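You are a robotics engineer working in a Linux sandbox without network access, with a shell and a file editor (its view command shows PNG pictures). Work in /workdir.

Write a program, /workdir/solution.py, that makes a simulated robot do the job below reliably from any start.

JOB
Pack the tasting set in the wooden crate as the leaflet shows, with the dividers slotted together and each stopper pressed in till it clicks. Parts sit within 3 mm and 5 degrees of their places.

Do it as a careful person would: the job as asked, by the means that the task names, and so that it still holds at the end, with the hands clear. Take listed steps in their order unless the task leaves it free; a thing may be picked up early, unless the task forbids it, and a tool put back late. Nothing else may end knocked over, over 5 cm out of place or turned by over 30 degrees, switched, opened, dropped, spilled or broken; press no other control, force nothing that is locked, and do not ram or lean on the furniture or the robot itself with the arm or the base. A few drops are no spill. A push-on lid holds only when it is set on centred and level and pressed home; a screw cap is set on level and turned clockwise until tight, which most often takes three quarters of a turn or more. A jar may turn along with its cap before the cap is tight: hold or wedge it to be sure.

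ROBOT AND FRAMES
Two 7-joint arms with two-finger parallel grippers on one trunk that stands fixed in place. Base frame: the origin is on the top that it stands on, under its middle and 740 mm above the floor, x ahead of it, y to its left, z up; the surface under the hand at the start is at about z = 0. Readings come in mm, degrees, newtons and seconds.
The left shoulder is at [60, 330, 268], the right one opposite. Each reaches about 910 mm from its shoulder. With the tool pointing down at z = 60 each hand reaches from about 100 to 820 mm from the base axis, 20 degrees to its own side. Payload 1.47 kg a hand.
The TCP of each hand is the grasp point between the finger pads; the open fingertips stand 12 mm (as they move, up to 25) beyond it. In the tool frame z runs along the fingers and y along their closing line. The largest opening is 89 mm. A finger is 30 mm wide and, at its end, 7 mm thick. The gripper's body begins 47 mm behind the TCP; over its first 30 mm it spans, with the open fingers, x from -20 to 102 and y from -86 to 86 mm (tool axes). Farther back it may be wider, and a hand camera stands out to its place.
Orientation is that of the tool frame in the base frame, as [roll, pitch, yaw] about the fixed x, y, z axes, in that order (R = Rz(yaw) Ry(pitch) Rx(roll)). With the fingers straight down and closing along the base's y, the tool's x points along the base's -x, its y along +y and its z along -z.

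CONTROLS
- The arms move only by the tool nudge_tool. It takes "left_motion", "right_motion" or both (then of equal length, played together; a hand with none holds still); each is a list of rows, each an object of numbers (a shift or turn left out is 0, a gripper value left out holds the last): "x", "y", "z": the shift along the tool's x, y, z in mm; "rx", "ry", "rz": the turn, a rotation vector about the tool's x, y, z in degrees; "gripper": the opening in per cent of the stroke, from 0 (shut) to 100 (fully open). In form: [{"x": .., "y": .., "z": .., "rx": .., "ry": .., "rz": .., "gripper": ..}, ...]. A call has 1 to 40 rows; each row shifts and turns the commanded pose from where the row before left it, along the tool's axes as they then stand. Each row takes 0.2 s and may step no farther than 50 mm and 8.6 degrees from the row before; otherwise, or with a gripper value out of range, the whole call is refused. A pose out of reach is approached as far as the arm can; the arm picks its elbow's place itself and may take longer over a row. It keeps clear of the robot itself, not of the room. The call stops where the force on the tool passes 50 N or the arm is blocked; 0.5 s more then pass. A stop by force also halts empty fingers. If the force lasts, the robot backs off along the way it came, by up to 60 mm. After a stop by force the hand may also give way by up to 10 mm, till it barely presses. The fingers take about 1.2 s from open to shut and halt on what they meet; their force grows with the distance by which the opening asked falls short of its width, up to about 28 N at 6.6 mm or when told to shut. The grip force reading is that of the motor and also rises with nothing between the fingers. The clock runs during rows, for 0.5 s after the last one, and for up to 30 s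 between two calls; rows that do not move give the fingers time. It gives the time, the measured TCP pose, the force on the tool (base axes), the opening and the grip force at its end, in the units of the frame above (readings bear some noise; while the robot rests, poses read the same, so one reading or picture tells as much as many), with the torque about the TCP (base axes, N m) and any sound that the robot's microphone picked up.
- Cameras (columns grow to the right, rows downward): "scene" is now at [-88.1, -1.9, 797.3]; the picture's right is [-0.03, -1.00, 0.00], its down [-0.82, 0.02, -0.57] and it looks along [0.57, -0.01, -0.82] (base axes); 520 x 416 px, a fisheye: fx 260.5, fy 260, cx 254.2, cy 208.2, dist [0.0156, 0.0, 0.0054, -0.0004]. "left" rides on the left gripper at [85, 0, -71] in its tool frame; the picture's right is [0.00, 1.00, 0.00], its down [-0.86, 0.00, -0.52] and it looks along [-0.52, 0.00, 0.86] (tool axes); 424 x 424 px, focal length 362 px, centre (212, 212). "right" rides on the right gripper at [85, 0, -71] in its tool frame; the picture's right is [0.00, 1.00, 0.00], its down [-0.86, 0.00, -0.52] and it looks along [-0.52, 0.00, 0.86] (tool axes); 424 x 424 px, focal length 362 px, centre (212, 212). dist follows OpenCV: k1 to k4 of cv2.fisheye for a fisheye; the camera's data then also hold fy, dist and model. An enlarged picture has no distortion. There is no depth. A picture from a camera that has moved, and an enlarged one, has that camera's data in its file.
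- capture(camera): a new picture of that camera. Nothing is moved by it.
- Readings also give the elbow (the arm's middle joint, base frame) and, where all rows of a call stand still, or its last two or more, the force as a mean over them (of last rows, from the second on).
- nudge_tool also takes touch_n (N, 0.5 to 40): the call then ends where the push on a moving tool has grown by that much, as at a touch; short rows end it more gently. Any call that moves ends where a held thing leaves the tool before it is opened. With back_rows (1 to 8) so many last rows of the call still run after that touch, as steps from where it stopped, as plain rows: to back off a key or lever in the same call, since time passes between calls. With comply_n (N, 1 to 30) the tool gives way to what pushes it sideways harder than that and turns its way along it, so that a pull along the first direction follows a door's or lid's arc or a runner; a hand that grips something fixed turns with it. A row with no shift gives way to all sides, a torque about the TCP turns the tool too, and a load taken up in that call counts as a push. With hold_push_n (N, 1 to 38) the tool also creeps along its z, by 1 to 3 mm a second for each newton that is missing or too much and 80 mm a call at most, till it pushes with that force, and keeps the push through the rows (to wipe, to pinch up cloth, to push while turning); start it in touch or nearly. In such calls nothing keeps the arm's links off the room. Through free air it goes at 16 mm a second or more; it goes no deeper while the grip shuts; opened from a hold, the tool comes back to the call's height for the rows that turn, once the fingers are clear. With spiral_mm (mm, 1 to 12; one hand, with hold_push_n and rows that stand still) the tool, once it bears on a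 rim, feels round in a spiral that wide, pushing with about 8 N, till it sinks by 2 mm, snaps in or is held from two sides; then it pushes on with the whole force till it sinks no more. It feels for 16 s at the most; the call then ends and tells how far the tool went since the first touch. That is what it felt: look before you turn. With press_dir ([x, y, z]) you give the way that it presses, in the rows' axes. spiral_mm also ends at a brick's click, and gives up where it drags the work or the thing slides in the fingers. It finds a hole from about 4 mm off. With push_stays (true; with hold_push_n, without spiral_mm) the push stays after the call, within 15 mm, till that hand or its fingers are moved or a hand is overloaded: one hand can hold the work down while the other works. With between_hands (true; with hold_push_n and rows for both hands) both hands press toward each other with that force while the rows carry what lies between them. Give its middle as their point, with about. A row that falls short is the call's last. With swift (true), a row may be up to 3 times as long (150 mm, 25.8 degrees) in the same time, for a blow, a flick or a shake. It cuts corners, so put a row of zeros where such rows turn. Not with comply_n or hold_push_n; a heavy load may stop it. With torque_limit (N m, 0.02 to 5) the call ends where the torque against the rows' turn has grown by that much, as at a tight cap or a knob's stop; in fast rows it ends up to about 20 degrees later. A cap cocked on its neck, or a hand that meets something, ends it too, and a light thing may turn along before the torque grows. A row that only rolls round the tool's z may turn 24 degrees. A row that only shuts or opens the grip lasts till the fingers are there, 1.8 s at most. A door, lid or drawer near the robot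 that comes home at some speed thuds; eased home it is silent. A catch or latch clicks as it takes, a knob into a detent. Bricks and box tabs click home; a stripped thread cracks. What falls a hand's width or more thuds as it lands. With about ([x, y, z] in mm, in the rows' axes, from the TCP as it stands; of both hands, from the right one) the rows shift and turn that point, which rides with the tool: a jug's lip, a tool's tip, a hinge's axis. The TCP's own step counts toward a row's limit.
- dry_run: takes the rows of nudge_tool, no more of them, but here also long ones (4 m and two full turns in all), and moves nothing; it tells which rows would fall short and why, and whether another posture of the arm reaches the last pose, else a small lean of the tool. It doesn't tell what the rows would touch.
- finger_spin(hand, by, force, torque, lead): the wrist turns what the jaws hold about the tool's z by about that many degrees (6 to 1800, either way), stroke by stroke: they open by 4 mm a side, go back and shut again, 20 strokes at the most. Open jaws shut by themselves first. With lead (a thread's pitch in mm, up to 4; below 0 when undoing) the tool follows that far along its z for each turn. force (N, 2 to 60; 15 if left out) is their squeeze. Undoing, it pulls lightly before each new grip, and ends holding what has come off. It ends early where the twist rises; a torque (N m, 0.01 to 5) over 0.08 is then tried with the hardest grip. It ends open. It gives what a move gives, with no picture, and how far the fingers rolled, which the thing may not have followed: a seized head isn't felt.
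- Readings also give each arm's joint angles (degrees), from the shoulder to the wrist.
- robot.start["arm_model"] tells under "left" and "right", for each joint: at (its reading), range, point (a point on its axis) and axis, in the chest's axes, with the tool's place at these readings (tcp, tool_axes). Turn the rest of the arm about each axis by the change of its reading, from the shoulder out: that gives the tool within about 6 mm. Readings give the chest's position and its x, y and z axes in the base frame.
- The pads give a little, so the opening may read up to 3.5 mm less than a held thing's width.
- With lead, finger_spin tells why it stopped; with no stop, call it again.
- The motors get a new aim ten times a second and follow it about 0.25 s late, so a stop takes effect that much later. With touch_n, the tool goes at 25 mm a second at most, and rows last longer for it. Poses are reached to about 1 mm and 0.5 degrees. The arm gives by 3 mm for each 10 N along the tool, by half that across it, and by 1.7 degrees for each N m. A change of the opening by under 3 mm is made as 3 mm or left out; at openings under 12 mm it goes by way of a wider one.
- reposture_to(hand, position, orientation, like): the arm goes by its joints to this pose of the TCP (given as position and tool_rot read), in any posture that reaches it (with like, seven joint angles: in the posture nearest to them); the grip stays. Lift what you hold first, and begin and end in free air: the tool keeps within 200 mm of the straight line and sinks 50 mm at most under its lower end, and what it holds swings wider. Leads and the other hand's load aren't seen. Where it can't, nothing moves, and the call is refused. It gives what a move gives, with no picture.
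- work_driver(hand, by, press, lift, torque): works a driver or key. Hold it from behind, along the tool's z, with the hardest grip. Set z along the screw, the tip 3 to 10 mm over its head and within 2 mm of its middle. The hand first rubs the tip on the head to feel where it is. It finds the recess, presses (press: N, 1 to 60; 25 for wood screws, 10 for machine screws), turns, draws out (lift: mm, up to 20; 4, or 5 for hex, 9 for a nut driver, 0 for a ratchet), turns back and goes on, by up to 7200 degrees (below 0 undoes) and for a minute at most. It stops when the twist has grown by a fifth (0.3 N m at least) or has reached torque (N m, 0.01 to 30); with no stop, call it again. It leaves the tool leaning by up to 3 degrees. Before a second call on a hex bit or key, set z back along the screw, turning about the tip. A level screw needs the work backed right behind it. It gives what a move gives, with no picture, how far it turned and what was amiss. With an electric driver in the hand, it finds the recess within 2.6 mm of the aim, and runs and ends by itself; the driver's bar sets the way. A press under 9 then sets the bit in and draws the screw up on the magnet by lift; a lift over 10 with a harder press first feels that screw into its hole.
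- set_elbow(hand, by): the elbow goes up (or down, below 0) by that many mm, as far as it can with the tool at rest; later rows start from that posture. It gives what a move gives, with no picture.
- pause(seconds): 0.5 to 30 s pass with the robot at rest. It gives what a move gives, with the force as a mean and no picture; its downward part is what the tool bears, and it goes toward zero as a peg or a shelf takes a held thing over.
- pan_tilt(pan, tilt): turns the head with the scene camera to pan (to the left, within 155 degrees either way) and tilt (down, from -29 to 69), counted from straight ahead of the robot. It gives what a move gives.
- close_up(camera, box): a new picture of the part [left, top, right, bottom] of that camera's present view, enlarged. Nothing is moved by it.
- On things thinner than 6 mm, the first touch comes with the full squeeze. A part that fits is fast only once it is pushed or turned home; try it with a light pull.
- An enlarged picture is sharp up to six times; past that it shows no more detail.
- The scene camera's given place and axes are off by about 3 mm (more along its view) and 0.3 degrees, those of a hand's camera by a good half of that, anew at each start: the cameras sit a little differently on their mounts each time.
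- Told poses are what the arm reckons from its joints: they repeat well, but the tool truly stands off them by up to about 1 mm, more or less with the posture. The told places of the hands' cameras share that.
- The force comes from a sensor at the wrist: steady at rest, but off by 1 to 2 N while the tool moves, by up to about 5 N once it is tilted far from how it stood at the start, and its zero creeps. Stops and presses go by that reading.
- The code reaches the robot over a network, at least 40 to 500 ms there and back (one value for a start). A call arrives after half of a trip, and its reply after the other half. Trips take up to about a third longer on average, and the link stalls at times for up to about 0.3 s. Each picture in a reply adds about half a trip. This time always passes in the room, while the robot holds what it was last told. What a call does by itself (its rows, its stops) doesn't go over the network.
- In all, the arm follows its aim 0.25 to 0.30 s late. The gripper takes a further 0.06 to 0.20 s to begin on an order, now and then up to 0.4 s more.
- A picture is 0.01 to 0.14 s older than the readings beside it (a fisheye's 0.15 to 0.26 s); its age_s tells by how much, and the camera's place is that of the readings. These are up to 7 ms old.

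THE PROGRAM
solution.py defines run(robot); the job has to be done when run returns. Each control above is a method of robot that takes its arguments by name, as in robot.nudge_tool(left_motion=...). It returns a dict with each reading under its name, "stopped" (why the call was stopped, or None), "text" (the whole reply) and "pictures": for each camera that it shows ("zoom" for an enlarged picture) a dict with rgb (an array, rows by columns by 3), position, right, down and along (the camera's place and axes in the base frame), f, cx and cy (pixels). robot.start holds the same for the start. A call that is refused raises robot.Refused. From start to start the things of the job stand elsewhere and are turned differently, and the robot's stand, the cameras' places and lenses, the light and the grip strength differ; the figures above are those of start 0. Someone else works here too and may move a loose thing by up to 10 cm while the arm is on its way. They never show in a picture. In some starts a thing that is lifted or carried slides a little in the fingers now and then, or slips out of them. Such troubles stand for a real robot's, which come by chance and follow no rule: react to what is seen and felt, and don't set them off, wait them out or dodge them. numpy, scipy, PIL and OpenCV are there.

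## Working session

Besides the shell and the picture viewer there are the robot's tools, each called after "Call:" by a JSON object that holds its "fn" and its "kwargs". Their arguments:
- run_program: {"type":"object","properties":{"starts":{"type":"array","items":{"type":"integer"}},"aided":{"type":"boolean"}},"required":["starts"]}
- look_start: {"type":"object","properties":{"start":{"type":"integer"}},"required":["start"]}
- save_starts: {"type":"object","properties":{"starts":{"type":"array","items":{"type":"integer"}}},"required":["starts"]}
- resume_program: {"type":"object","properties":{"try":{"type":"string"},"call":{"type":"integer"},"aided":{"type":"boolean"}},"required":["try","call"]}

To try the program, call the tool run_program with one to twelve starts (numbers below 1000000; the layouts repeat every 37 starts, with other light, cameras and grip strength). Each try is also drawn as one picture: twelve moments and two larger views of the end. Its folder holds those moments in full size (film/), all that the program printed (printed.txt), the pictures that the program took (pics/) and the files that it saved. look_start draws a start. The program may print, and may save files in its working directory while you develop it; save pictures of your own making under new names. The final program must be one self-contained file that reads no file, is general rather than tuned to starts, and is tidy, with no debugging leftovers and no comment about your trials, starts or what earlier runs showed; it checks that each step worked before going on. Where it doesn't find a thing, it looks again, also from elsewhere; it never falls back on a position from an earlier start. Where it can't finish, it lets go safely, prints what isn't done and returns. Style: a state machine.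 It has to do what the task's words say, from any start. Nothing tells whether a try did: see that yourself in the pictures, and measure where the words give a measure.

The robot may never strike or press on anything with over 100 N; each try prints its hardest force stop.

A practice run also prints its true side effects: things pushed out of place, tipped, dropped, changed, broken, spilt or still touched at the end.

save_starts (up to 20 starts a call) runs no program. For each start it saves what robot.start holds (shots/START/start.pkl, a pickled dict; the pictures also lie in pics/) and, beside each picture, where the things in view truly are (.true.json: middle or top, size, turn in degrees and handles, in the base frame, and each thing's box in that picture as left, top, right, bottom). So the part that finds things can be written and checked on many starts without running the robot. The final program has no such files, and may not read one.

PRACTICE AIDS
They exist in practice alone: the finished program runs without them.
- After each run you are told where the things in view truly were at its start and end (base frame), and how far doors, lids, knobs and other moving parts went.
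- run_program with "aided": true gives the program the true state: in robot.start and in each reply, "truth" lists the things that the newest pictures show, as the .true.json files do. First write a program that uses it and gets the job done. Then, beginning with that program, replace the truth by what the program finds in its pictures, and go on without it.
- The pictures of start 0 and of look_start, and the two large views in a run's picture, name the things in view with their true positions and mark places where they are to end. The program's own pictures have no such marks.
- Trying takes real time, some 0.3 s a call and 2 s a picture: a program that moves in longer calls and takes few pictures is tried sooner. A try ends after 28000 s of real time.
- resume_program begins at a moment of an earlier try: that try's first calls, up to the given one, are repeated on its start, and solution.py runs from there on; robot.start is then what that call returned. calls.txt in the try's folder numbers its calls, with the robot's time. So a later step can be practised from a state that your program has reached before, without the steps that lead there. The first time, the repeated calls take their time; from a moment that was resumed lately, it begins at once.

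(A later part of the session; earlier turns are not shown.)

Call:
{"fn": "run_program", "kwargs": {"starts": [237,238,239,240,241,242,243,244], "aided": true}}

```text
start 237: the program ran to its end; ended at 1553 s after 1079 calls; force stops 0; side effects: none; picture: runs/046_start237/film.png
truly, at the start (base frame, mm): wooden crate middle [365.0, 30.0, 35.0], turned -90.0 degrees; long divider middle [405.0, 298.0, 32.0], turned -90.0 degrees; long divider middle [445.0, 298.0, 32.0], turned -90.0 degrees; short divider middle [285.0, 290.0, 32.0], turned -90.0 degrees; short divider middle [325.0, 290.0, 32.0], turned -90.0 degrees; short divider middle [365.0, 290.0, 32.0], turned -90.0 degrees; blue bottle middle [331.0, -335.0, 57.0], turned -81.0 degrees; blue shot glass middle [270.0, -142.0, 39.0], turned 90.0 degrees; blue shot glass middle [357.0, -206.0, 39.0], turned 90.0 degrees; blue shot glass middle [444.0, -270.0, 39.0], turned 90.0 degrees; green bottle middle [482.0, -366.0, 57.0], turned -5.0 degrees; green shot glass middle [149.0, -208.0, 20.0], turned -91.0 degrees; green shot glass middle [357.0, -142.0, 39.0], turned 90.0 degrees; green shot glass middle [444.0, -206.0, 39.0], turned 90.0 degrees; orange bottle middle [259.0, -425.0, 22.0], turned -2.0 degrees; orange shot glass middle [444.0, -142.0, 39.0], turned 90.0 degrees
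truly, at the end (base frame, mm): wooden crate middle [366.0, 31.0, 35.0], turned -90.0 degrees; long divider middle [394.0, 31.0, 38.0], turned -90.0 degrees; long divider middle [337.0, 31.0, 38.0], turned -90.0 degrees; short divider middle [365.0, 89.0, 38.0], turned -180.0 degrees; short divider middle [366.0, 32.0, 38.0], turned -180.0 degrees; short divider middle [366.0, -25.0, 38.0], turned -180.0 degrees; blue bottle middle [423.0, 117.0, 63.0], turned -81.0 degrees; blue shot glass middle [423.0, 60.0, 45.0], turned 90.0 degrees; blue shot glass middle [423.0, 2.0, 45.0], turned 75.0 degrees; blue shot glass middle [422.0, -55.0, 45.0], turned 90.0 degrees; green bottle middle [367.0, 118.0, 63.0], turned -4.0 degrees; green shot glass middle [365.0, -54.0, 45.0], turned -165.0 degrees; green shot glass middle [365.0, 58.0, 45.0], turned 140.0 degrees; green shot glass middle [367.0, 3.0, 45.0], turned 104.0 degrees; orange bottle middle [308.0, 117.0, 63.0], turned 89.0 degrees; orange shot glass middle [309.0, 59.0, 45.0], turned 149.0 degrees
The tasting set is packed.
calls 1079 clock 1552.6 cpu 89

start 238: the program ran to its end; ended at 1857 s after 1151 calls; force stops 0; side effects: none; picture: runs/046_start238/film.png
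truly, at the start (base frame, mm): wooden crate middle [365.0, 80.0, 35.0], turned -90.0 degrees; long divider middle [405.0, 348.0, 32.0], turned -90.0 degrees; long divider middle [445.0, 348.0, 32.0], turned -90.0 degrees; short divider middle [285.0, 340.0, 32.0], turned -90.0 degrees; short divider middle [325.0, 340.0, 32.0], turned -90.0 degrees; short divider middle [365.0, 340.0, 32.0], turned -90.0 degrees; blue bottle middle [357.0, -284.0, 57.0], turned 90.0 degrees; blue shot glass middle [252.0, -141.0, 39.0], turned -111.0 degrees; blue shot glass middle [357.0, -156.0, 39.0], turned 90.0 degrees; blue shot glass middle [495.0, -237.0, 39.0], turned -27.0 degrees; green bottle middle [464.0, -318.0, 57.0], turned 163.0 degrees; green shot glass middle [93.0, -196.0, 30.0], turned -126.0 degrees; green shot glass middle [357.0, -92.0, 39.0], turned 90.0 degrees; green shot glass middle [421.0, -158.0, 39.0], turned -75.0 degrees; orange bottle middle [285.0, -270.0, 57.0], turned -2.0 degrees; orange shot glass middle [444.0, -92.0, 39.0], turned 90.0 degrees
truly, at the end (base frame, mm): wooden crate middle [366.0, 81.0, 35.0], turned -90.0 degrees; long divider middle [395.0, 80.0, 38.0], turned -90.0 degrees; long divider middle [338.0, 81.0, 38.0], turned -90.0 degrees; short divider middle [366.0, 138.0, 38.0], turned 180.0 degrees; short divider middle [367.0, 81.0, 38.0], turned 180.0 degrees; short divider middle [367.0, 24.0, 38.0], turned 180.0 degrees; blue bottle middle [424.0, 168.0, 63.0], turned 90.0 degrees; blue shot glass middle [425.0, 53.0, 45.0], turned -112.0 degrees; blue shot glass middle [425.0, 110.0, 45.0], turned 90.0 degrees; blue shot glass middle [423.0, -5.0, 45.0], turned 2.0 degrees; green bottle middle [367.0, 167.0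, 63.0], turned 158.0 degrees; green shot glass middle [366.0, -6.0, 45.0], turned -110.0 degrees; green shot glass middle [366.0, 110.0, 45.0], turned 90.0 degrees; green shot glass middle [367.0, 53.0, 45.0], turned -75.0 degrees; orange bottle middle [309.0, 167.0, 63.0], turned -10.0 degrees; orange shot glass middle [310.0, 110.0, 45.0], turned 90.0 degrees
Trouble in state take: stopped in row 5 (right hand): the held thing left the tool; the commanded pose is now the measured one
Trouble in state take: the fingers didn't get hold of the stopper
Trouble in state take: stopped in row 5 (right hand): the held thing left the tool; the commanded pose is now the measured one
The tasting set is packed.
calls 1151 clock 1856.9 cpu 97

start 239: the program ran to its end; ended at 1632 s after 1034 calls; force stops 0; side effects: none; picture: runs/046_start239/film.png
truly, at the start (base frame, mm): wooden crate middle [365.0, 30.0, 35.0], turned -90.0 degrees; long divider middle [405.0, 298.0, 32.0], turned -90.0 degrees; long divider middle [445.0, 298.0, 32.0], turned -90.0 degrees; short divider middle [285.0, 290.0, 32.0], turned -90.0 degrees; short divider middle [325.0, 290.0, 32.0], turned -90.0 degrees; short divider middle [365.0, 290.0, 32.0], turned -90.0 degrees; blue bottle middle [385.0, -343.0, 57.0], turned 160.0 degrees; blue shot glass middle [270.0, -142.0, 39.0], turned 90.0 degrees; blue shot glass middle [413.0, -209.0, 39.0], turned 98.0 degrees; blue shot glass middle [444.0, -270.0, 39.0], turned 90.0 degrees; green bottle middle [493.0, -336.0, 57.0], turned 126.0 degrees; green shot glass middle [267.0, -252.0, 39.0], turned -158.0 degrees; green shot glass middle [357.0, -142.0, 39.0], turned 90.0 degrees; green shot glass middle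 [555.0, -269.0, 19.0], turned 89.0 degrees; orange bottle middle [296.0, -344.0, 57.0], turned 10.0 degrees; orange shot glass middle [444.0, -142.0, 39.0], turned 90.0 degrees
truly, at the end (base frame, mm): wooden crate middle [366.0, 31.0, 35.0], turned -90.0 degrees; long divider middle [395.0, 30.0, 38.0], turned -90.0 degrees; long divider middle [338.0, 30.0, 38.0], turned -90.0 degrees; short divider middle [367.0, 86.0, 38.0], turned -180.0 degrees; short divider middle [366.0, 30.0, 38.0], turned -180.0 degrees; short divider middle [367.0, -28.0, 38.0], turned 180.0 degrees; blue bottle middle [425.0, 117.0, 63.0], turned 160.0 degrees; blue shot glass middle [424.0, 59.0, 45.0], turned 90.0 degrees; blue shot glass middle [423.0, 1.0, 45.0], turned 83.0 degrees; blue shot glass middle [423.0, -55.0, 45.0], turned 105.0 degrees; green bottle middle [366.0, 117.0, 63.0], turned 126.0 degrees; green shot glass middle [367.0, 2.0, 45.0], turned -114.0 degrees; green shot glass middle [366.0, 58.0, 45.0], turned 120.0 degrees; green shot glass middle [367.0, -55.0, 45.0], turned 152.0 degrees; orange bottle middle [310.0, 118.0, 63.0], turned 10.0 degrees; orange shot glass middle [310.0, 59.0, 45.0], turned 170.0 degrees
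The tasting set is packed.
calls 1034 clock 1631.6 cpu 81

start 240: the program ran to its end; ended at 1802 s after 1219 calls; force stops 0; side effects: none; picture: runs/046_start240/film.png
truly, at the start (base frame, mm): wooden crate middle [365.0, 30.0, 35.0], turned -90.0 degrees; long divider middle [405.0, 298.0, 32.0], turned -90.0 degrees; long divider middle [445.0, 298.0, 32.0], turned -90.0 degrees; short divider middle [285.0, 290.0, 32.0], turned -90.0 degrees; short divider middle [325.0, 290.0, 32.0], turned -90.0 degrees; short divider middle [365.0, 290.0, 32.0], turned -90.0 degrees; blue bottle middle [326.0, -432.0, 29.0], turned -13.0 degrees; blue shot glass middle [262.0, -183.0, 39.0], turned 128.0 degrees; blue shot glass middle [502.0, -244.0, 39.0], turned 84.0 degrees; blue shot glass middle [556.0, -342.0, 20.0], turned 72.0 degrees; green bottle middle [466.0, -444.0, 22.0], turned -179.0 degrees; green shot glass middle [245.0, -283.0, 39.0], turned -4.0 degrees; green shot glass middle [357.0, -142.0, 39.0], turned 90.0 degrees; green shot glass middle [444.0, -206.0, 39.0], turned 90.0 degrees; orange bottle middle [186.0, -436.0, 22.0], turned 164.0 degrees; orange shot glass middle [444.0, -142.0, 39.0], turned 90.0 degrees
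truly, at the end (base frame, mm): wooden crate middle [366.0, 30.0, 35.0], turned -90.0 degrees; long divider middle [395.0, 29.0, 38.0], turned -90.0 degrees; long divider middle [338.0, 29.0, 38.0], turned -90.0 degrees; short divider middle [367.0, 86.0, 38.0], turned -180.0 degrees; short divider middle [367.0, 29.0, 38.0], turned -180.0 degrees; short divider middle [367.0, -28.0, 38.0], turned 180.0 degrees; blue bottle middle [424.0, 116.0, 63.0], turned -155.0 degrees; blue shot glass middle [425.0, 59.0, 45.0], turned 53.0 degrees; blue shot glass middle [423.0, 3.0, 45.0], turned 82.0 degrees; blue shot glass middle [424.0, -55.0, 45.0], turned 162.0 degrees; green bottle middle [369.0, 116.0, 63.0], turned -164.0 degrees; green shot glass middle [367.0, -55.0, 45.0], turned -34.0 degrees; green shot glass middle [367.0, 58.0, 45.0], turned 90.0 degrees; green shot glass middle [367.0, 2.0, 45.0], turned 75.0 degrees; orange bottle middle [310.0, 116.0, 63.0], turned 56.0 degrees; orange shot glass middle [309.0, 58.0, 45.0], turned 75.0 degrees
Trouble in state take: the blue bottle isn't seen where it was
The tasting set is packed.
calls 1219 clock 1801.5 cpu 102

start 241: the program ran to its end; ended at 2160 s after 1399 calls; force stops 0; side effects: none; picture: runs/046_start241/film.png
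truly, at the start (base frame, mm): wooden crate middle [365.0, 30.0, 35.0], turned -90.0 degrees; long divider middle [405.0, 298.0, 32.0], turned -90.0 degrees; long divider middle [445.0, 298.0, 32.0], turned -90.0 degrees; short divider middle [285.0, 290.0, 32.0], turned -90.0 degrees; short divider middle [325.0, 290.0, 32.0], turned -90.0 degrees; short divider middle [365.0, 290.0, 32.0], turned -90.0 degrees; blue bottle middle [357.0, -334.0, 57.0], turned 90.0 degrees; blue shot glass middle [121.0, -190.0, 30.0], turned 136.0 degrees; blue shot glass middle [334.0, -263.0, 39.0], turned 97.0 degrees; blue shot glass middle [474.0, -299.0, 39.0], turned 164.0 degrees; green bottle middle [497.0, -427.0, 22.0], turned 3.0 degrees; green shot glass middle [173.0, -214.0, 20.0], turned 74.0 degrees; green shot glass middle [357.0, -142.0, 39.0], turned 90.0 degrees; green shot glass middle [503.0, -229.0, 39.0], turned -89.0 degrees; orange bottle middle [272.0, -426.0, 22.0], turned 177.0 degrees; orange shot glass middle [444.0, -142.0, 39.0], turned 90.0 degrees
truly, at the end (base frame, mm): wooden crate middle [368.0, 31.0, 35.0], turned -90.0 degrees; long divider middle [397.0, 30.0, 38.0], turned -90.0 degrees; long divider middle [340.0, 30.0, 38.0], turned -90.0 degrees; short divider middle [369.0, 87.0, 38.0], turned 180.0 degrees; short divider middle [369.0, 30.0, 38.0], turned 180.0 degrees; short divider middle [368.0, -27.0, 38.0], turned 179.0 degrees; blue bottle middle [426.0, 118.0, 63.0], turned 90.0 degrees; blue shot glass middle [426.0, 2.0, 45.0], turned -152.0 degrees; blue shot glass middle [425.0, 59.0, 45.0], turned 98.0 degrees; blue shot glass middle [425.0, -55.0, 45.0], turned 150.0 degrees; green bottle middle [370.0, 115.0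, 63.0], turned 32.0 degrees; green shot glass middle [368.0, -54.0, 45.0], turned -24.0 degrees; green shot glass middle [369.0, 61.0, 45.0], turned 90.0 degrees; green shot glass middle [367.0, 3.0, 45.0], turned -165.0 degrees; orange bottle middle [313.0, 117.0, 63.0], turned 19.0 degrees; orange shot glass middle [311.0, 59.0, 45.0], turned 44.0 degrees
Trouble in state take: the fingers didn't get hold of the stopper
Trouble in state take: stopped in row 5 (right hand): the held thing left the tool; the commanded pose is now the measured one
The tasting set is packed.
calls 1399 clock 2160.2 cpu 120

start 242: the program ran to its end; ended at 1590 s after 1057 calls; force stops 0; side effects: none; picture: runs/046_start242/film.png
truly, at the start (base frame, mm): wooden crate middle [365.0, 130.0, 35.0], turned -90.0 degrees; long divider middle [405.0, 398.0, 32.0], turned -90.0 degrees; long divider middle [445.0, 398.0, 32.0], turned -90.0 degrees; short divider middle [285.0, 390.0, 32.0], turned -90.0 degrees; short divider middle [325.0, 390.0, 32.0], turned -90.0 degrees; short divider middle [365.0, 390.0, 32.0], turned -90.0 degrees; blue bottle middle [404.0, -269.0, 57.0], turned -106.0 degrees; blue shot glass middle [249.0, -169.0, 39.0], turned 179.0 degrees; blue shot glass middle [357.0, -106.0, 39.0], turned 90.0 degrees; blue shot glass middle [444.0, -170.0, 39.0], turned 90.0 degrees; green bottle middle [481.0, -238.0, 57.0], turned -117.0 degrees; green shot glass middle [157.0, -68.0, 30.0], turned -56.0 degrees; green shot glass middle [357.0, -42.0, 39.0], turned 90.0 degrees; green shot glass middle [484.0, -111.0, 39.0], turned 170.0 degrees; orange bottle middle [143.0, -221.0, 22.0], turned -100.0 degrees; orange shot glass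 middle [421.0, -45.0, 39.0], turned -151.0 degrees
truly, at the end (base frame, mm): wooden crate middle [367.0, 131.0, 35.0], turned -90.0 degrees; long divider middle [396.0, 131.0, 38.0], turned -90.0 degrees; long divider middle [339.0, 131.0, 38.0], turned -90.0 degrees; short divider middle [368.0, 188.0, 38.0], turned -180.0 degrees; short divider middle [367.0, 131.0, 38.0], turned -180.0 degrees; short divider middle [368.0, 74.0, 38.0], turned -180.0 degrees; blue bottle middle [423.0, 217.0, 63.0], turned -106.0 degrees; blue shot glass middle [424.0, 47.0, 45.0], turned -91.0 degrees; blue shot glass middle [423.0, 159.0, 45.0], turned 90.0 degrees; blue shot glass middle [424.0, 103.0, 45.0], turned 75.0 degrees; green bottle middle [367.0, 217.0, 63.0], turned -117.0 degrees; green shot glass middle [367.0, 46.0, 45.0], turned -51.0 degrees; green shot glass middle [367.0, 158.0, 45.0], turned 135.0 degrees; green shot glass middle [367.0, 101.0, 45.0], turned -175.0 degrees; orange bottle middle [310.0, 217.0, 63.0], turned -165.0 degrees; orange shot glass middle [310.0, 160.0, 45.0], turned 153.0 degrees
Trouble in state take: the fingers didn't get hold of the orange glass
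The tasting set is packed.
calls 1057 clock 1590.4 cpu 82

start 243: the program ran to its end; ended at 2244 s after 1226 calls; force stops 0; side effects: none; picture: runs/046_start243/film.png
truly, at the start (base frame, mm): wooden crate middle [315.0, -20.0, 35.0], turned -90.0 degrees; long divider middle [355.0, 248.0, 32.0], turned -90.0 degrees; long divider middle [395.0, 248.0, 32.0], turned -90.0 degrees; short divider middle [235.0, 240.0, 32.0], turned -90.0 degrees; short divider middle [275.0, 240.0, 32.0], turned -90.0 degrees; short divider middle [315.0, 240.0, 32.0], turned -90.0 degrees; blue bottle middle [516.0, -291.0, 22.0], turned 96.0 degrees; blue shot glass middle [92.0, -212.0, 30.0], turned -120.0 degrees; blue shot glass middle [307.0, -256.0, 39.0], turned 90.0 degrees; blue shot glass middle [396.0, -402.0, 39.0], turned -108.0 degrees; green bottle middle [515.0, -383.0, 22.0], turned 87.0 degrees; green shot glass middle [212.0, -340.0, 39.0], turned -19.0 degrees; green shot glass middle [261.0, -189.0, 39.0], turned -138.0 degrees; green shot glass middle [394.0, -256.0, 39.0], turned 90.0 degrees; orange bottle middle [214.0, -477.0, 22.0], turned -2.0 degrees; orange shot glass middle [394.0, -192.0, 39.0], turned 90.0 degrees
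truly, at the end (base frame, mm): wooden crate middle [317.0, -19.0, 35.0], turned -90.0 degrees; long divider middle [346.0, -20.0, 38.0], turned -90.0 degrees; long divider middle [289.0, -20.0, 38.0], turned -90.0 degrees; short divider middle [318.0, 36.0, 38.0], turned 180.0 degrees; short divider middle [318.0, -21.0, 38.0], turned 180.0 degrees; short divider middle [318.0, -77.0, 38.0], turned 180.0 degrees; blue bottle middle [375.0, 67.0, 63.0], turned -144.0 degrees; blue shot glass middle [375.0, -49.0, 45.0], turned -120.0 degrees; blue shot glass middle [374.0, 10.0, 45.0], turned 89.0 degrees; blue shot glass middle [374.0, -103.0, 45.0], turned -33.0 degrees; green bottle middle [318.0, 68.0, 63.0], turned -169.0 degrees; green shot glass middle [319.0, -104.0, 45.0], turned -19.0 degrees; green shot glass middle [317.0, 9.0, 45.0], turned -84.0 degrees; green shot glass middle [318.0, -47.0, 45.0], turned 105.0 degrees; orange bottle middle [262.0, 67.0, 63.0], turned 146.0 degrees; orange shot glass middle [261.0, 10.0, 45.0], turned 75.0 degrees
Trouble in state take: the fingers didn't get hold of the green glass
The tasting set is packed.
calls 1226 clock 2243.8 cpu 114

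start 244: the program ran to its end; ended at 1579 s after 1073 calls; force stops 0; side effects: none; picture: runs/046_start244/film.png
truly, at the start (base frame, mm): wooden crate middle [365.0, -70.0, 35.0], turned -90.0 degrees; long divider middle [405.0, 198.0, 32.0], turned -90.0 degrees; long divider middle [445.0, 198.0, 32.0], turned -90.0 degrees; short divider middle [285.0, 190.0, 32.0], turned -90.0 degrees; short divider middle [325.0, 190.0, 32.0], turned -90.0 degrees; short divider middle [365.0, 190.0, 32.0], turned -90.0 degrees; blue bottle middle [346.0, -458.0, 57.0], turned 30.0 degrees; blue shot glass middle [554.0, -400.0, 19.0], turned 76.0 degrees; blue shot glass middle [444.0, -370.0, 39.0], turned 90.0 degrees; green bottle middle [497.0, -461.0, 57.0], turned 123.0 degrees; green shot glass middle [357.0, -242.0, 39.0], turned 90.0 degrees; green shot glass middle [444.0, -306.0, 39.0], turned 90.0 degrees; orange shot glass middle [444.0, -242.0, 39.0], turned 90.0 degrees; orange shot glass middle [211.0, -259.0, 39.0], turned 10.0 degrees; orange shot glass middle [357.0, -370.0, 39.0], turned 90.0 degrees; cork stopper middle [227.0, -15.0, 24.0], turned 90.0 degrees
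truly, at the end (base frame, mm): wooden crate middle [366.0, -70.0, 35.0], turned -90.0 degrees; long divider middle [395.0, -71.0, 38.0], turned -90.0 degrees; long divider middle [338.0, -71.0, 38.0], turned -90.0 degrees; short divider middle [367.0, -13.0, 38.0], turned -180.0 degrees; short divider middle [367.0, -70.0, 38.0], turned -180.0 degrees; short divider middle [366.0, -127.0, 38.0], turned -180.0 degrees; blue bottle middle [424.0, 16.0, 63.0], turned 30.0 degrees; blue shot glass middle [423.0, -97.0, 45.0], turned 114.0 degrees; blue shot glass middle [423.0, -157.0, 45.0], turned -153.0 degrees; blue shot glass middle [423.0, -42.0, 45.0], turned 45.0 degrees; green bottle middle [365.0, 15.0, 63.0], turned 123.0 degrees; green shot glass middle [366.0, -156.0, 45.0], turned 83.0 degrees; green shot glass middle [366.0, -41.0, 45.0], turned 90.0 degrees; green shot glass middle [365.0, -99.0, 45.0], turned -166.0 degrees; orange bottle middle [310.0, 15.0, 63.0], turned 131.0 degrees; orange shot glass middle [309.0, -42.0, 45.0], turned 90.0 degrees
The tasting set is packed.
calls 1073 clock 1578.8 cpu 88
```

```bash
cd /workdir && python3 tmp/fin.py 046 && ls runs | tail -12 && cat tmp/fin.py
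```

```text
blue bottle 8 mean [-0.75  0.75] sd [0.43 0.83] >2.4 0 >2.9 0
blue shot glass 24 mean [0.   0.33] sd [0.91 0.8 ] >2.4 0 >2.9 0
green bottle 8 mean [-0.38  0.88] sd [0.93 1.17] >2.4 2 >2.9 1
green shot glass 24 mean [0.12 0.29] sd [0.86 0.79] >2.4 0 >2.9 0
orange bottle 8 mean [-0.5   0.75] sd [0.5  0.97] >2.4 0 >2.9 0
orange shot glass 8 mean [0.12 0.38] sd [0.48 0.48] >2.4 0 >2.9 0
[(np.float64(3.0), '046_start240'), (np.float64(2.5), '046_start241'), (np.float64(2.1), '046_start243'), (np.float64(2.1), '046_start239'), (np.float64(2.1), '046_start238'), (np.float64(1.8), '046_start237'), (np.float64(1.5), '046_start244'), (np.float64(1.5), '046_start242')] 8
045_start233
045_start234
045_start235
045_start236
046_start237
046_start238
046_start239
046_start240
046_start241
046_start242
046_start243
046_start244
import pickle,glob,sys,numpy as np,collections
np.set_printoptions(precision=2,suppress=True,linewidth=200)
E=collections.defaultdict(list); worst=[]
for f in sorted(sum([glob.glob('runs/%s*/calls.pkl'%a) for a in sys.argv[1:]],[])):
    s,c=pickle.load(open(f,'rb')); T=[r['truth'] for n,k,r in c if isinstance(r,dict) and r.get('truth')]
    if not T: continue
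    T=T[-1]; cr=[t for t in T if 'crate' in t['name']]
    if not cr: continue
    cr=cr[0]; w=0
    a=np.radians(cr['yaw']); R=np.array([[np.cos(a),-np.sin(a)],[np.sin(a),np.cos(a)]])
    for t in T:
        if 'bottle' in t['name'] or 'glass' in t['name']:
            p=(np.array(t['centre'][:2])-cr['centre'][:2])@R
            if abs(p[0])>110 or abs(p[1])>80: continue
            e=p-[(np.floor(p[0]/57)+.5)*57,np.round(p[1]/57)*57]; E[t['name']].append(e); w=max(w,np.hypot(*e))
    worst.append((round(w,1),f[5:-10]))
for k,v in sorted(E.items()): v=np.array(v); d=np.hypot(*v.T); print(k,len(v),'mean',v.mean(0),'sd',v.std(0),'>2.4',(d>2.4).sum(),'>2.9',(d>2.9).sum())
print(sorted(worst)[::-1][:14],len(worst))
```

```bash
cd /workdir && grep -n "offset\|centre\|review" runs/046_start240/log.txt | cut -c1-220 | head -100
```

```text
157:506/836   offset green bottle [0.2 1.8] q0.50 err [ 1.1 -0.4 -0.5] tilt 0
178:565/930   offset orange bottle [-0.7  1.7] q0.48 err [-0.1  0.2 -0.5] tilt 0
202:624/1021   offset blue bottle [-0.8 -0.1] q0.62 err [ 0.1 -1.  -0.5] tilt 0
211:646/1044   offset blue bottle [-0.9 -0.3] q0.59 err [-0.1 -1.1 -0.5] tilt 0
218:659/1062   offset blue bottle [-1.7 -1.2] q0.57 err [-1.  -0.  -0.5] tilt 0
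232:678/1086   offset blue bottle [-2.  -0.9] q0.56 err [-1.3  0.5 -0.5] tilt 0
234:678/1086 STATE centre cpu 68
238:684/1090   offset blue bottle [-2.1 -1.2] q0.63 err [-1.9  0.8 -0.5] tilt 0
242:697/1107   offset blue bottle [-0.6  0.1] q0.64 err [-1.4  0.4 -0.5] tilt 0
255:729/1146   offset green bottle [-0.8  1.4] q0.68 err [-0.6  0.1 -0.5] tilt 0
262:745/1166   offset green bottle [0.8 1.6] q0.44 err [-0.1 -1.5 -0.5] tilt 0
276:763/1190   offset green bottle [-0.1  2. ] q0.46 err [ 0.4 -1.3 -0.5] tilt 0
285:784/1213   offset orange bottle [-1.2  1.7] q0.46 err [-0.  -0.2 -0.5] tilt 0
292:797/1230   offset orange bottle [0.1 1.2] q0.47 err [-0.3 -1.5 -0.5] tilt 0
306:816/1255   offset orange bottle [-1.   1.9] q0.42 err [-0.3 -1.2 -0.5] tilt 0
308:816/1255 STATE centre cpu 73
312:822/1258   offset orange bottle [-1.   1.9] q0.44 err [-0.6 -1.1 -0.5] tilt 0
315:836/1276   offset orange bottle [0.3 0.1] q0.55 err [-0.7 -1.2 -0.5] tilt 0
328:869/1314   offset green glass [ 0.3 -0.1] q0.55 err [-0.5 -0.8  0. ] tilt 0
339:900/1351   offset orange glass [ 0.1 -0.2] q0.47 err [ 0.2 -0.3  0. ] tilt 0
352:932/1396   offset blue glass [-1.   0.8] q0.61 err [-0.1  0.3  0. ] tilt 0
365:964/1434   offset green glass [-0.6  0.3] q0.58 err [-0.  -0.4  0. ] tilt 0
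377:995/1474   offset orange glass [ 0.8 -0.1] q0.48 err [  0.3 -57.3   0. ] tilt 0
390:1024/1508   offset blue glass [-1.5  0.2] q0.61 err [ 0.3 -0.4  0. ] tilt 0
413:1072/1582   offset green glass [0.1 1.1] q0.59 err [-0.2  0.1  0. ] tilt 0
433:1134/1675   offset orange glass [0.3 0.8] q0.48 err [   1.2 -114.1    0. ] tilt 0
454:1194/1759   offset blue glass [-0.3 -0.7] q0.62 err [-0.4 -0.5  0. ] tilt 0
456:1194/1759 STATE review cpu 99
461:1213/1784   offset green bottle [-0.4  1.9] q0.58 err [-2.  -0.3 -0.5] tilt 0
462:1213/1784   offset orange bottle [0.1 0.4] q0.49 err [-1.5 -1.1 -0.5] tilt 0
463:1213/1784   offset blue bottle [0.  0.9] q0.49 err [-1.1 -0.3 -0.5] tilt 0
464:1213/1784   offset green glass [0.9 0.1] q0.46 err [-1.5 -0.6  0. ] tilt 0
465:1213/1784   offset orange glass [1.1 0.2] q0.39 err [-0.4 -1.1  0. ] tilt 0
466:1213/1784   offset blue glass [-0.2  1.3] q0.46 err [-1.3 -0.   0. ] tilt 0
467:1213/1784   offset green glass [0.  0.5] q0.47 err [-0.8 -0.7  0. ] tilt 0
468:1213/1784   offset orange glass [1.4 0.1] q0.38 err [ -0.2 -58.4   0. ] tilt 0
469:1213/1784   offset blue glass [-0.5 -0.6] q0.49 err [-0.8 -0.8  0. ] tilt 0
470:1213/1784   offset green glass [-0.6  0.6] q0.50 err [-0.3 -0.1  0. ] tilt 0
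471:1213/1784   offset orange glass [-0.2  0.7] q0.41 err [   0.7 -113.8    0. ] tilt 0
472:1213/1784   offset blue glass [ 0.1 -0.3] q0.50 err [-1.2 -0.4  0. ] tilt 0
```

```bash
cd /workdir && sed -n 450,490p runs/046_start240/log.txt | cut -c1-250; cat devtail.py
```

```text
1185/1747 STATE seat_solid cpu 98
1189/1755   lower -0.0 xy [-0.9 -0.4] F [0.2, -0.3, -0.1]
1194/1759   crate sight_crate [366.7  27.3] -89.9 q0.66 [array([366.,  30.])]
1194/1759   crate sight_crate [366.5  28.8] -89.6 q0.52 [array([366.,  30.])]
1194/1759   offset blue glass [-0.3 -0.7] q0.62 err [-0.4 -0.5  0. ] tilt 0
1194/1759 STATE choose cpu 99
1194/1759 STATE review cpu 99
1201/1766   crate sight_crate [366.4  27.5] -90.0 q0.66 [array([366.,  30.])]
1207/1776   crate sight_crate [366.7  27.3] -89.9 q0.66 [array([366.,  30.])]
1207/1776   crate sight_crate [367.5  28.9] -89.6 q0.57 [array([366.,  30.])]
1213/1784   crate sight_crate [366.6  27.4] -89.9 q0.66 [array([366.,  30.])]
1213/1784   offset green bottle [-0.4  1.9] q0.58 err [-2.  -0.3 -0.5] tilt 0
1213/1784   offset orange bottle [0.1 0.4] q0.49 err [-1.5 -1.1 -0.5] tilt 0
1213/1784   offset blue bottle [0.  0.9] q0.49 err [-1.1 -0.3 -0.5] tilt 0
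1213/1784   offset green glass [0.9 0.1] q0.46 err [-1.5 -0.6  0. ] tilt 0
1213/1784   offset orange glass [1.1 0.2] q0.39 err [-0.4 -1.1  0. ] tilt 0
1213/1784   offset blue glass [-0.2  1.3] q0.46 err [-1.3 -0.   0. ] tilt 0
1213/1784   offset green glass [0.  0.5] q0.47 err [-0.8 -0.7  0. ] tilt 0
1213/1784   offset orange glass [1.4 0.1] q0.38 err [ -0.2 -58.4   0. ] tilt 0
1213/1784   offset blue glass [-0.5 -0.6] q0.49 err [-0.8 -0.8  0. ] tilt 0
1213/1784   offset green glass [-0.6  0.6] q0.50 err [-0.3 -0.1  0. ] tilt 0
1213/1784   offset orange glass [-0.2  0.7] q0.41 err [   0.7 -113.8    0. ] tilt 0
1213/1784   offset blue glass [ 0.1 -0.3] q0.50 err [-1.2 -0.4  0. ] tilt 0
1213/1784 STATE choose cpu 102
1219/1802   REPOSTURE right
import pickle, time, traceback
np.set_printoptions(precision=1,suppress=True,linewidth=200)
class Rec:
    def __init__(s,robot):
        s.r=robot; s.start=robot.start; s.Refused=robot.Refused; s.calls=[]; s.truth=None; s.clock=0; s.f=open('log.txt','w'); s.wall=0
        if 'left' not in (s.start.get('pictures') or {}): s.start=dict(s.start,pictures={c:robot.capture(camera=c)['pictures'][c] for c in ('scene','left','right')})
        s.first=s.strip(s.start,True)
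    def strip(s,r,keep=False):
        r=dict(r)
        if r.get('pictures') and not keep: r['pictures']={k:{a:b for a,b in v.items() if a!='rgb'} for k,v in r['pictures'].items()}
        return r
    def log(s,*a): print('%d/%.0f'%(len(s.calls),s.clock),*a,file=s.f,flush=True)
    def __getattr__(s,name):
        def call(**kw):
            try: r=getattr(s.r,name)(**kw)
            except s.Refused as e:
                s.calls.append((name,kw,str(e))); s.log('REFUSED',name,e); raise
            s.calls.append((name,kw,s.strip(r))); s.clock=r.get('clock',s.clock)
            if r.get('truth'): s.truth=r['truth']
            if name=='dry_run' and 'every row is in reach' not in r['text']: s.log('  DRY',r['text'][:300].replace('\n',' '))
            if name=='reposture_to': s.log('  REPOSTURE',kw['hand'])
            if 'heard' in r.get('text',''): s.log('  ',[l for l in r['text'].split('\n') if 'heard' in l])
            return r
        return call
LAST=[0]
def instrument(rec,job):
    G=globals()
    def near(x):
        name=str(x).replace('glass','shot glass')
        p=x.p+(22.5*Z if isinstance(x,Divider) else 0)
        c=[t for t in rec.truth or [] if t['name']==name]
        if not c: return ''
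        t=min(c,key=lambda t:dist(t['centre'],p)); return 'err %s tilt %s'%(p-t['centre'],t.get('tilt'))
    def d(x): return '%s %s'%(x,x.p)+(' yaw %.1f'%np.degrees(x.pose.yaw) if isinstance(x,Divider) else ' ax %s'%np.round(x.axis,2).tolist())
    def hook(owner,name,after):
        f=owner[name] if isinstance(owner,dict) else getattr(owner,name); f=getattr(f,'orig',f)
        def g(*a,**k):
            r=f(*a,**k); after(r,*a,**k); return r
        g.__name__=name; g.orig=f
        if isinstance(owner,dict): owner[name]=g
        else: setattr(owner,name,g)
    def state(name):
        f=getattr(job,name)
        def g():
            rec.log('STATE',name,'cpu %.0f'%time.process_time())
            if OPT.get('stop')==name: return None
            if name=='recover' and job.troubles>OPT.get('most',4): return None
            try: return f()
            except Trouble as e: rec.log('TROUBLE',name,e); raise
            except Exception: rec.log('TROUBLE BUG',traceback.format_exc()); print('BUG'); raise
        g.__name__=name; setattr(job,name,g)
    for n in 'begin survey take_stock find_rack find_fallen hand_over withdraw choose take carry seat_divider seat_solid seat_stopper set_down drag push centre tamp_divider press_stopper find_askew review recover'.split():
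        if hasattr(job,n): state(n)
    import sys
    caller=lambda: sys._getframe(3).f_code.co_name
    hook(G,'fit_crate',lambda r,*a,**k: (r[1]<0.4 or caller()!='sight_crate' or any(dist(t['centre'][:2],r[0].p[:2])>1.3 for t in rec.truth or [] if 'crate' in t['name'])) and rec.log('  crate',caller(),r[0].p[:2],'%.1f q%.2f'%(np.degrees(r[0].yaw),r[1]),[np.array(t['centre'][:2]) for t in rec.truth or [] if 'crate' in t['name']]))
    hook(G,'find_mat',lambda r,*a,**k: rec.log('  mat',r[0].p[:2],'q%.2f'%r[1]))
    DV=[]; hook(G,'fit_divider',lambda r,*a,**k: DV.append(round(r[1],2)))
    hook(job,'find_again',lambda r,x: isinstance(x,Divider) and not x.fallen and rec.log('  div',d(r),'q',DV[-2:],near(r)))
    hook(G,'find_dividers',lambda r,*a,**k: rec.log('  rack',[d(x) for x in r]))
    hook(G,'fit_solid',lambda r,v,x,*a,**k: not LAST.__setitem__(0,r[1]) and caller() not in ('settle','sight_packed') and caller()!='sight_grasp' and sys._getframe(3).f_code.co_name!='take_stock' and rec.log('  fit',caller(),d(r[0]),'moved',r[0].p-x.p,'%.0fdeg q%.2f'%(np.degrees(math.acos(min(1,r[0].axis@x.axis))),r[1]),near(r[0])))
    hook(job,'identify',lambda r,v,sure,*a: rec.log('  identify',len(v),'views; unseen',[(s.name,c) for s,c in job.world.unseen()],*['\n      %s q%.2f %s'%(d(x),x.fit,near(x)) for x in job.world.loose if x not in sure]))
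    def dv(x): return '%s mid %s tilt %.0f along %s %s'%(x,x.middle,np.degrees(np.arccos(x.pose.R[2,2])),x.pose.R[:,0].round(2).tolist(),min(['%05.1f true %s tilt %s'%(dist(t['centre'],x.middle),t['centre'],t.get('tilt')) for t in rec.truth or [] if t['name']==str(x)]+['999']))
    hook(G,'search_fallen',lambda r,*a: rec.log('  fallen',dv(r[0]),'q%.2f'%r[1]))
    hook(G,'fit_fallen',lambda r,v,x,*a: caller()!='max' and sys._getframe(2).f_code.co_name!='<genexpr>' and rec.log('  refit',dv(r[0]),'by',r[0].middle-x.middle,'%.0fdeg q%.2f'%(np.degrees(x.pose.angle_to(r[0].pose)),r[1])))
    def rescue(p,thing,goal): rec.log('  rescue',p and '%s w%.0f c%.0f/%.0f/%.0f tool %s z %s way %s'%(p.hand,p.grasp.width,p.grasp.cost,p.pick.cost,p.put.cost,p.pick.pose.p,p.pick.pose.R[:,2].round(2).tolist(),p.pick.way))
    hook(job.planner,'rescue_plan',rescue); hook(job.planner,'push_plan',rescue)
    hook(job,'feel_along',lambda r,*a: sys._getframe(2).f_code.co_name=='seize' and rec.log('  felt %.1f'%r))
    def askew(r):
        for i,x in enumerate(job.world.loose):
            if x.shape is STOPPER and dist(x.p,[220.5,36.5,19.3])<6 and not job.world.seated: job.world.loose[i]=replace(x,p=np.array([220,31.4,15.3]),axis=unit(np.array([.07,.03,1]))); rec.log('FAKED')
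    if OPT.get('askew'): hook(job,'take_stock',askew)
    if OPT.get('drop'): exec('dropper(rec,job)',G,dict(rec=rec,job=job))
    def plan(p,thing,stages):
        rec.log('  plan',d(thing),p and '%s b%.0f w%.0f c%.0f/%.0f/%.0f lean %.0f/%.0f way %s to %s'%(p.hand,0 if isinstance(thing,Divider) else np.degrees(math.atan2(p.grasp.thing.axis[0],-p.grasp.thing.axis[2])),p.grasp.width,p.grasp.cost,p.pick.cost,p.put.cost,*[np.degrees(np.arccos(-x.pose.R[2,2].clip(-1,1))) for x in (p.pick,p.put)],p.pick.way,d(p.put.target)))
    hook(job.planner,'best_plan',plan)
    hook(job.planner,'drag_plan',lambda p,t: plan(p,t,0))
    hook(job.planner,'route',lambda r,h,g,*a: r is None and rec.log('  NO ROUTE',job.arms.tool(h).p,g.p))
    def trav(r,pose,q=None,*a,**k):
        h=job.hand; q=posture(h,pose.p,pose.R)[0] if q is None else q; e=np.degrees(job.arms.joints(h)-q)
        if not r: rec.log('  NO WAY',pose.p)
        elif dist(forward(h,q)[2][3],job.arms.readings[h+'_elbow'])>70 or abs(e[6])>60: rec.log('  drift',h,e.round(),np.degrees(q).round())
    hook(job,'try_travel',trav)
    hook(job,'lower',lambda r,*a,**k: rec.log('  lower %.1f'%r,'xy',(job.arms.tool(job.hand).p-a[0].pose.p)[:2],'F',job.arms.readings[job.hand+'_wrist_force']))
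    hook(job.arms,'shift',lambda r,h,s: s and caller() in ('seat','press_stopper') and rec.log('  shift',s[0],job.arms.tool(h).p,'F',job.arms.force(h)))
    hook(job,'sink_to',lambda r,*a: caller()=='seat' and rec.log('  sink %.1f'%r))
    def inhand(r,v):
        if job.grasp and not job.grasp.edgewise:
            x=job.grasp.thing.moved(job.arms.tool(job.hand)); ch=dist(job.grasp.thing.p,job.plan.grasp.thing.p)
            c=[t for t in rec.truth or [] if t['name']==str(x).replace('glass','shot glass')]; p=x.p+(22.5*Z if isinstance(x,Divider) else 0)
            e=min([dist(t['centre'],p) for t in c]+[99])
            if ch>2.5 or 2.5<e<25: rec.log('  HELD',d(x),'changed %.1f'%ch,near(x),'gap',job.arms.gap(job.hand))
    hook(job,'sight_grasp',inhand)
    hook(job.arms,'grip',lambda r,h,g: g==0 and rec.log('  gap',job.arms.gap(h)))
    hook(job,'sight_packed',lambda r,v,p: rec.log('  offset',p,(r.p-p.p)[:2],'q%.2f'%LAST[0],near(r.moved(job.world.crate))) if r else rec.log('  UNSEEN',p,len(v),'views q%.2f'%LAST[0]))
def dropper(rec,job):
    nth,kind=OPT['drop'][min(OPT['drop'],key=lambda x:abs(x-rec.start['left_position'][0]))]; count=[0]; carry=job.carry; choose=job.choose
    def c():
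        count[0]+=job.tries['seat',job.place]==0 and job.is_at(job.plan.pick.above)
        if count[0]!=nth: return carry()
        count[0]=99; a=job.arms; h=job.hand; t=a.tool(h); rec.log('DROP',nth,kind)
        if kind[0]=='rack': a.move(h,[t.shifted([kind[1],0,0]),Pose(t.p+[kind[1],0,kind[2]-70],turn(rad(kind[3])*Y)@t.R)],15.)
        else:
            put=job.put_station().above; mid=t.towards(put,kind[1]).shifted([kind[2],0,0]); mid=Pose(mid.p,about_z(rad(kind[5] if len(kind)>5 else 0))@turn(rad(kind[3])*job.grasp.thing.moved(mid).pose.R[:,0])@mid.R)
            a.move(h,[t.at_height(160),mid.at_height(160),mid.at_height(kind[4])])
        a.grip(h,60); a.move(h,[a.tool(h).at_height(170)]); a.grip(h,0); raise Trouble('dropped')
    def ch(): return choose() if len(job.world.seated)<max(nth,OPT.get('upto',0)) or job.world.missing_lengths() or any(d.fallen for d in job.world.dividers) else None
    c.__name__='carry'; ch.__name__='choose'; job.carry=c; job.choose=ch
def run(robot):
    rec=Rec(robot); job=Job(rec); instrument(rec,job)
    try: job.run()
    except Exception: traceback.print_exc(); rec.log(traceback.format_exc())
    finally:
        if not OPT.get('replay'): pickle.dump((rec.first,rec.calls),open('calls.pkl','wb'))
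        print('calls',len(rec.calls),'clock',rec.clock,'cpu %.0f'%time.process_time())
```

```bash
cd /workdir && wc -l src/*; grep -n "def \|^class " src/j_job.py
```

```text
   131 src/a_geometry.py
   142 src/b_view.py
   175 src/c_robot.py
   148 src/d_fixtures.py
   347 src/e_solids.py
   210 src/f_dividers.py
   190 src/g_world.py
   394 src/h_plan.py
   190 src/i_arm.py
   914 src/j_job.py
  2841 total
5:def camera_pose(x, y, z, yaw, dip):
27:class Job:
30:    def __init__(self, robot):
45:    def run(self):
60:    def load(self, gap=0.0):
65:    def try_travel(self, pose, q=None, gap=None, floor=None):
87:    def straighten(self):
99:    def flip_wrist(self, q, gap):
114:    def work_free(self):
127:    def travel(self, pose, q=None, gap=None, floor=None):
131:    def park(self, floor=None):
140:    def use(self, hand):
145:    def approach(self, station, gap=None):
154:    def is_at(self, pose):
158:    def go_in(self, station, pose, touch=5.0):
165:    def feel_along(self, way, length, touch):
176:    def sink_to(self, z, touch):
181:    def lower(self, station, sink, touch=4.0):
188:    def back_off(self):
195:    def let_go(self):
200:    def change_hands(self):
210:    def shots_from(self, poses):
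216:    def views_around(self, point, half, count):
225:    def close_views(self, solid):
228:    def identify(self, views, sure, region=TABLE):
240:    def find_near(self, solid):
247:    def check_free(self, view, point, but=None):
257:    def find_again(self, thing):
284:    def sight_grasp(self, view):
297:    def crate_views(self, views):
308:    def sight_crate(self, view):
334:    def sight_packed(self, views, place):
344:    def measure(self, view, place):
349:    def inspect(self, place):
355:    def is_centred(self, place, within=CENTRED):
360:    def begin(self):
367:    def survey(self):
394:    def take_stock(self):
432:    def find_rack(self):
452:    def find_fallen(self):
473:    def goal(self, place, thing):
483:    def divider_rank(self, divider, seat):
489:    def solid_rank(self, solid):
493:    def hopeful_places(self, solid):
496:    def choose(self):
516:    def plan_for(self, options):
547:    def take(self):
572:    def seize(self, pick, grasp):
592:    def hand_over(self):
618:    def withdraw(self):
628:    def put_station(self):
636:    def carry(self):
659:    def seat(self, tolerance, touch, eases=0):
681:    def seat_divider(self):
684:    def seat_solid(self):
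692:    def seat_stopper(self):
698:    def set_down(self):
722:    def drag(self):
730:    def push(self):
741:    def sweep(self, lift):
750:    def centre(self):
780:    def station_over(self, top):
786:    def feel_top(self, top, touch):
794:    def tamp_divider(self):
807:    def press_stopper(self):
836:    def find_askew(self):
850:    def review(self):
872:    def recover(self):
893:    def finish(self):
913:def run(robot):
```

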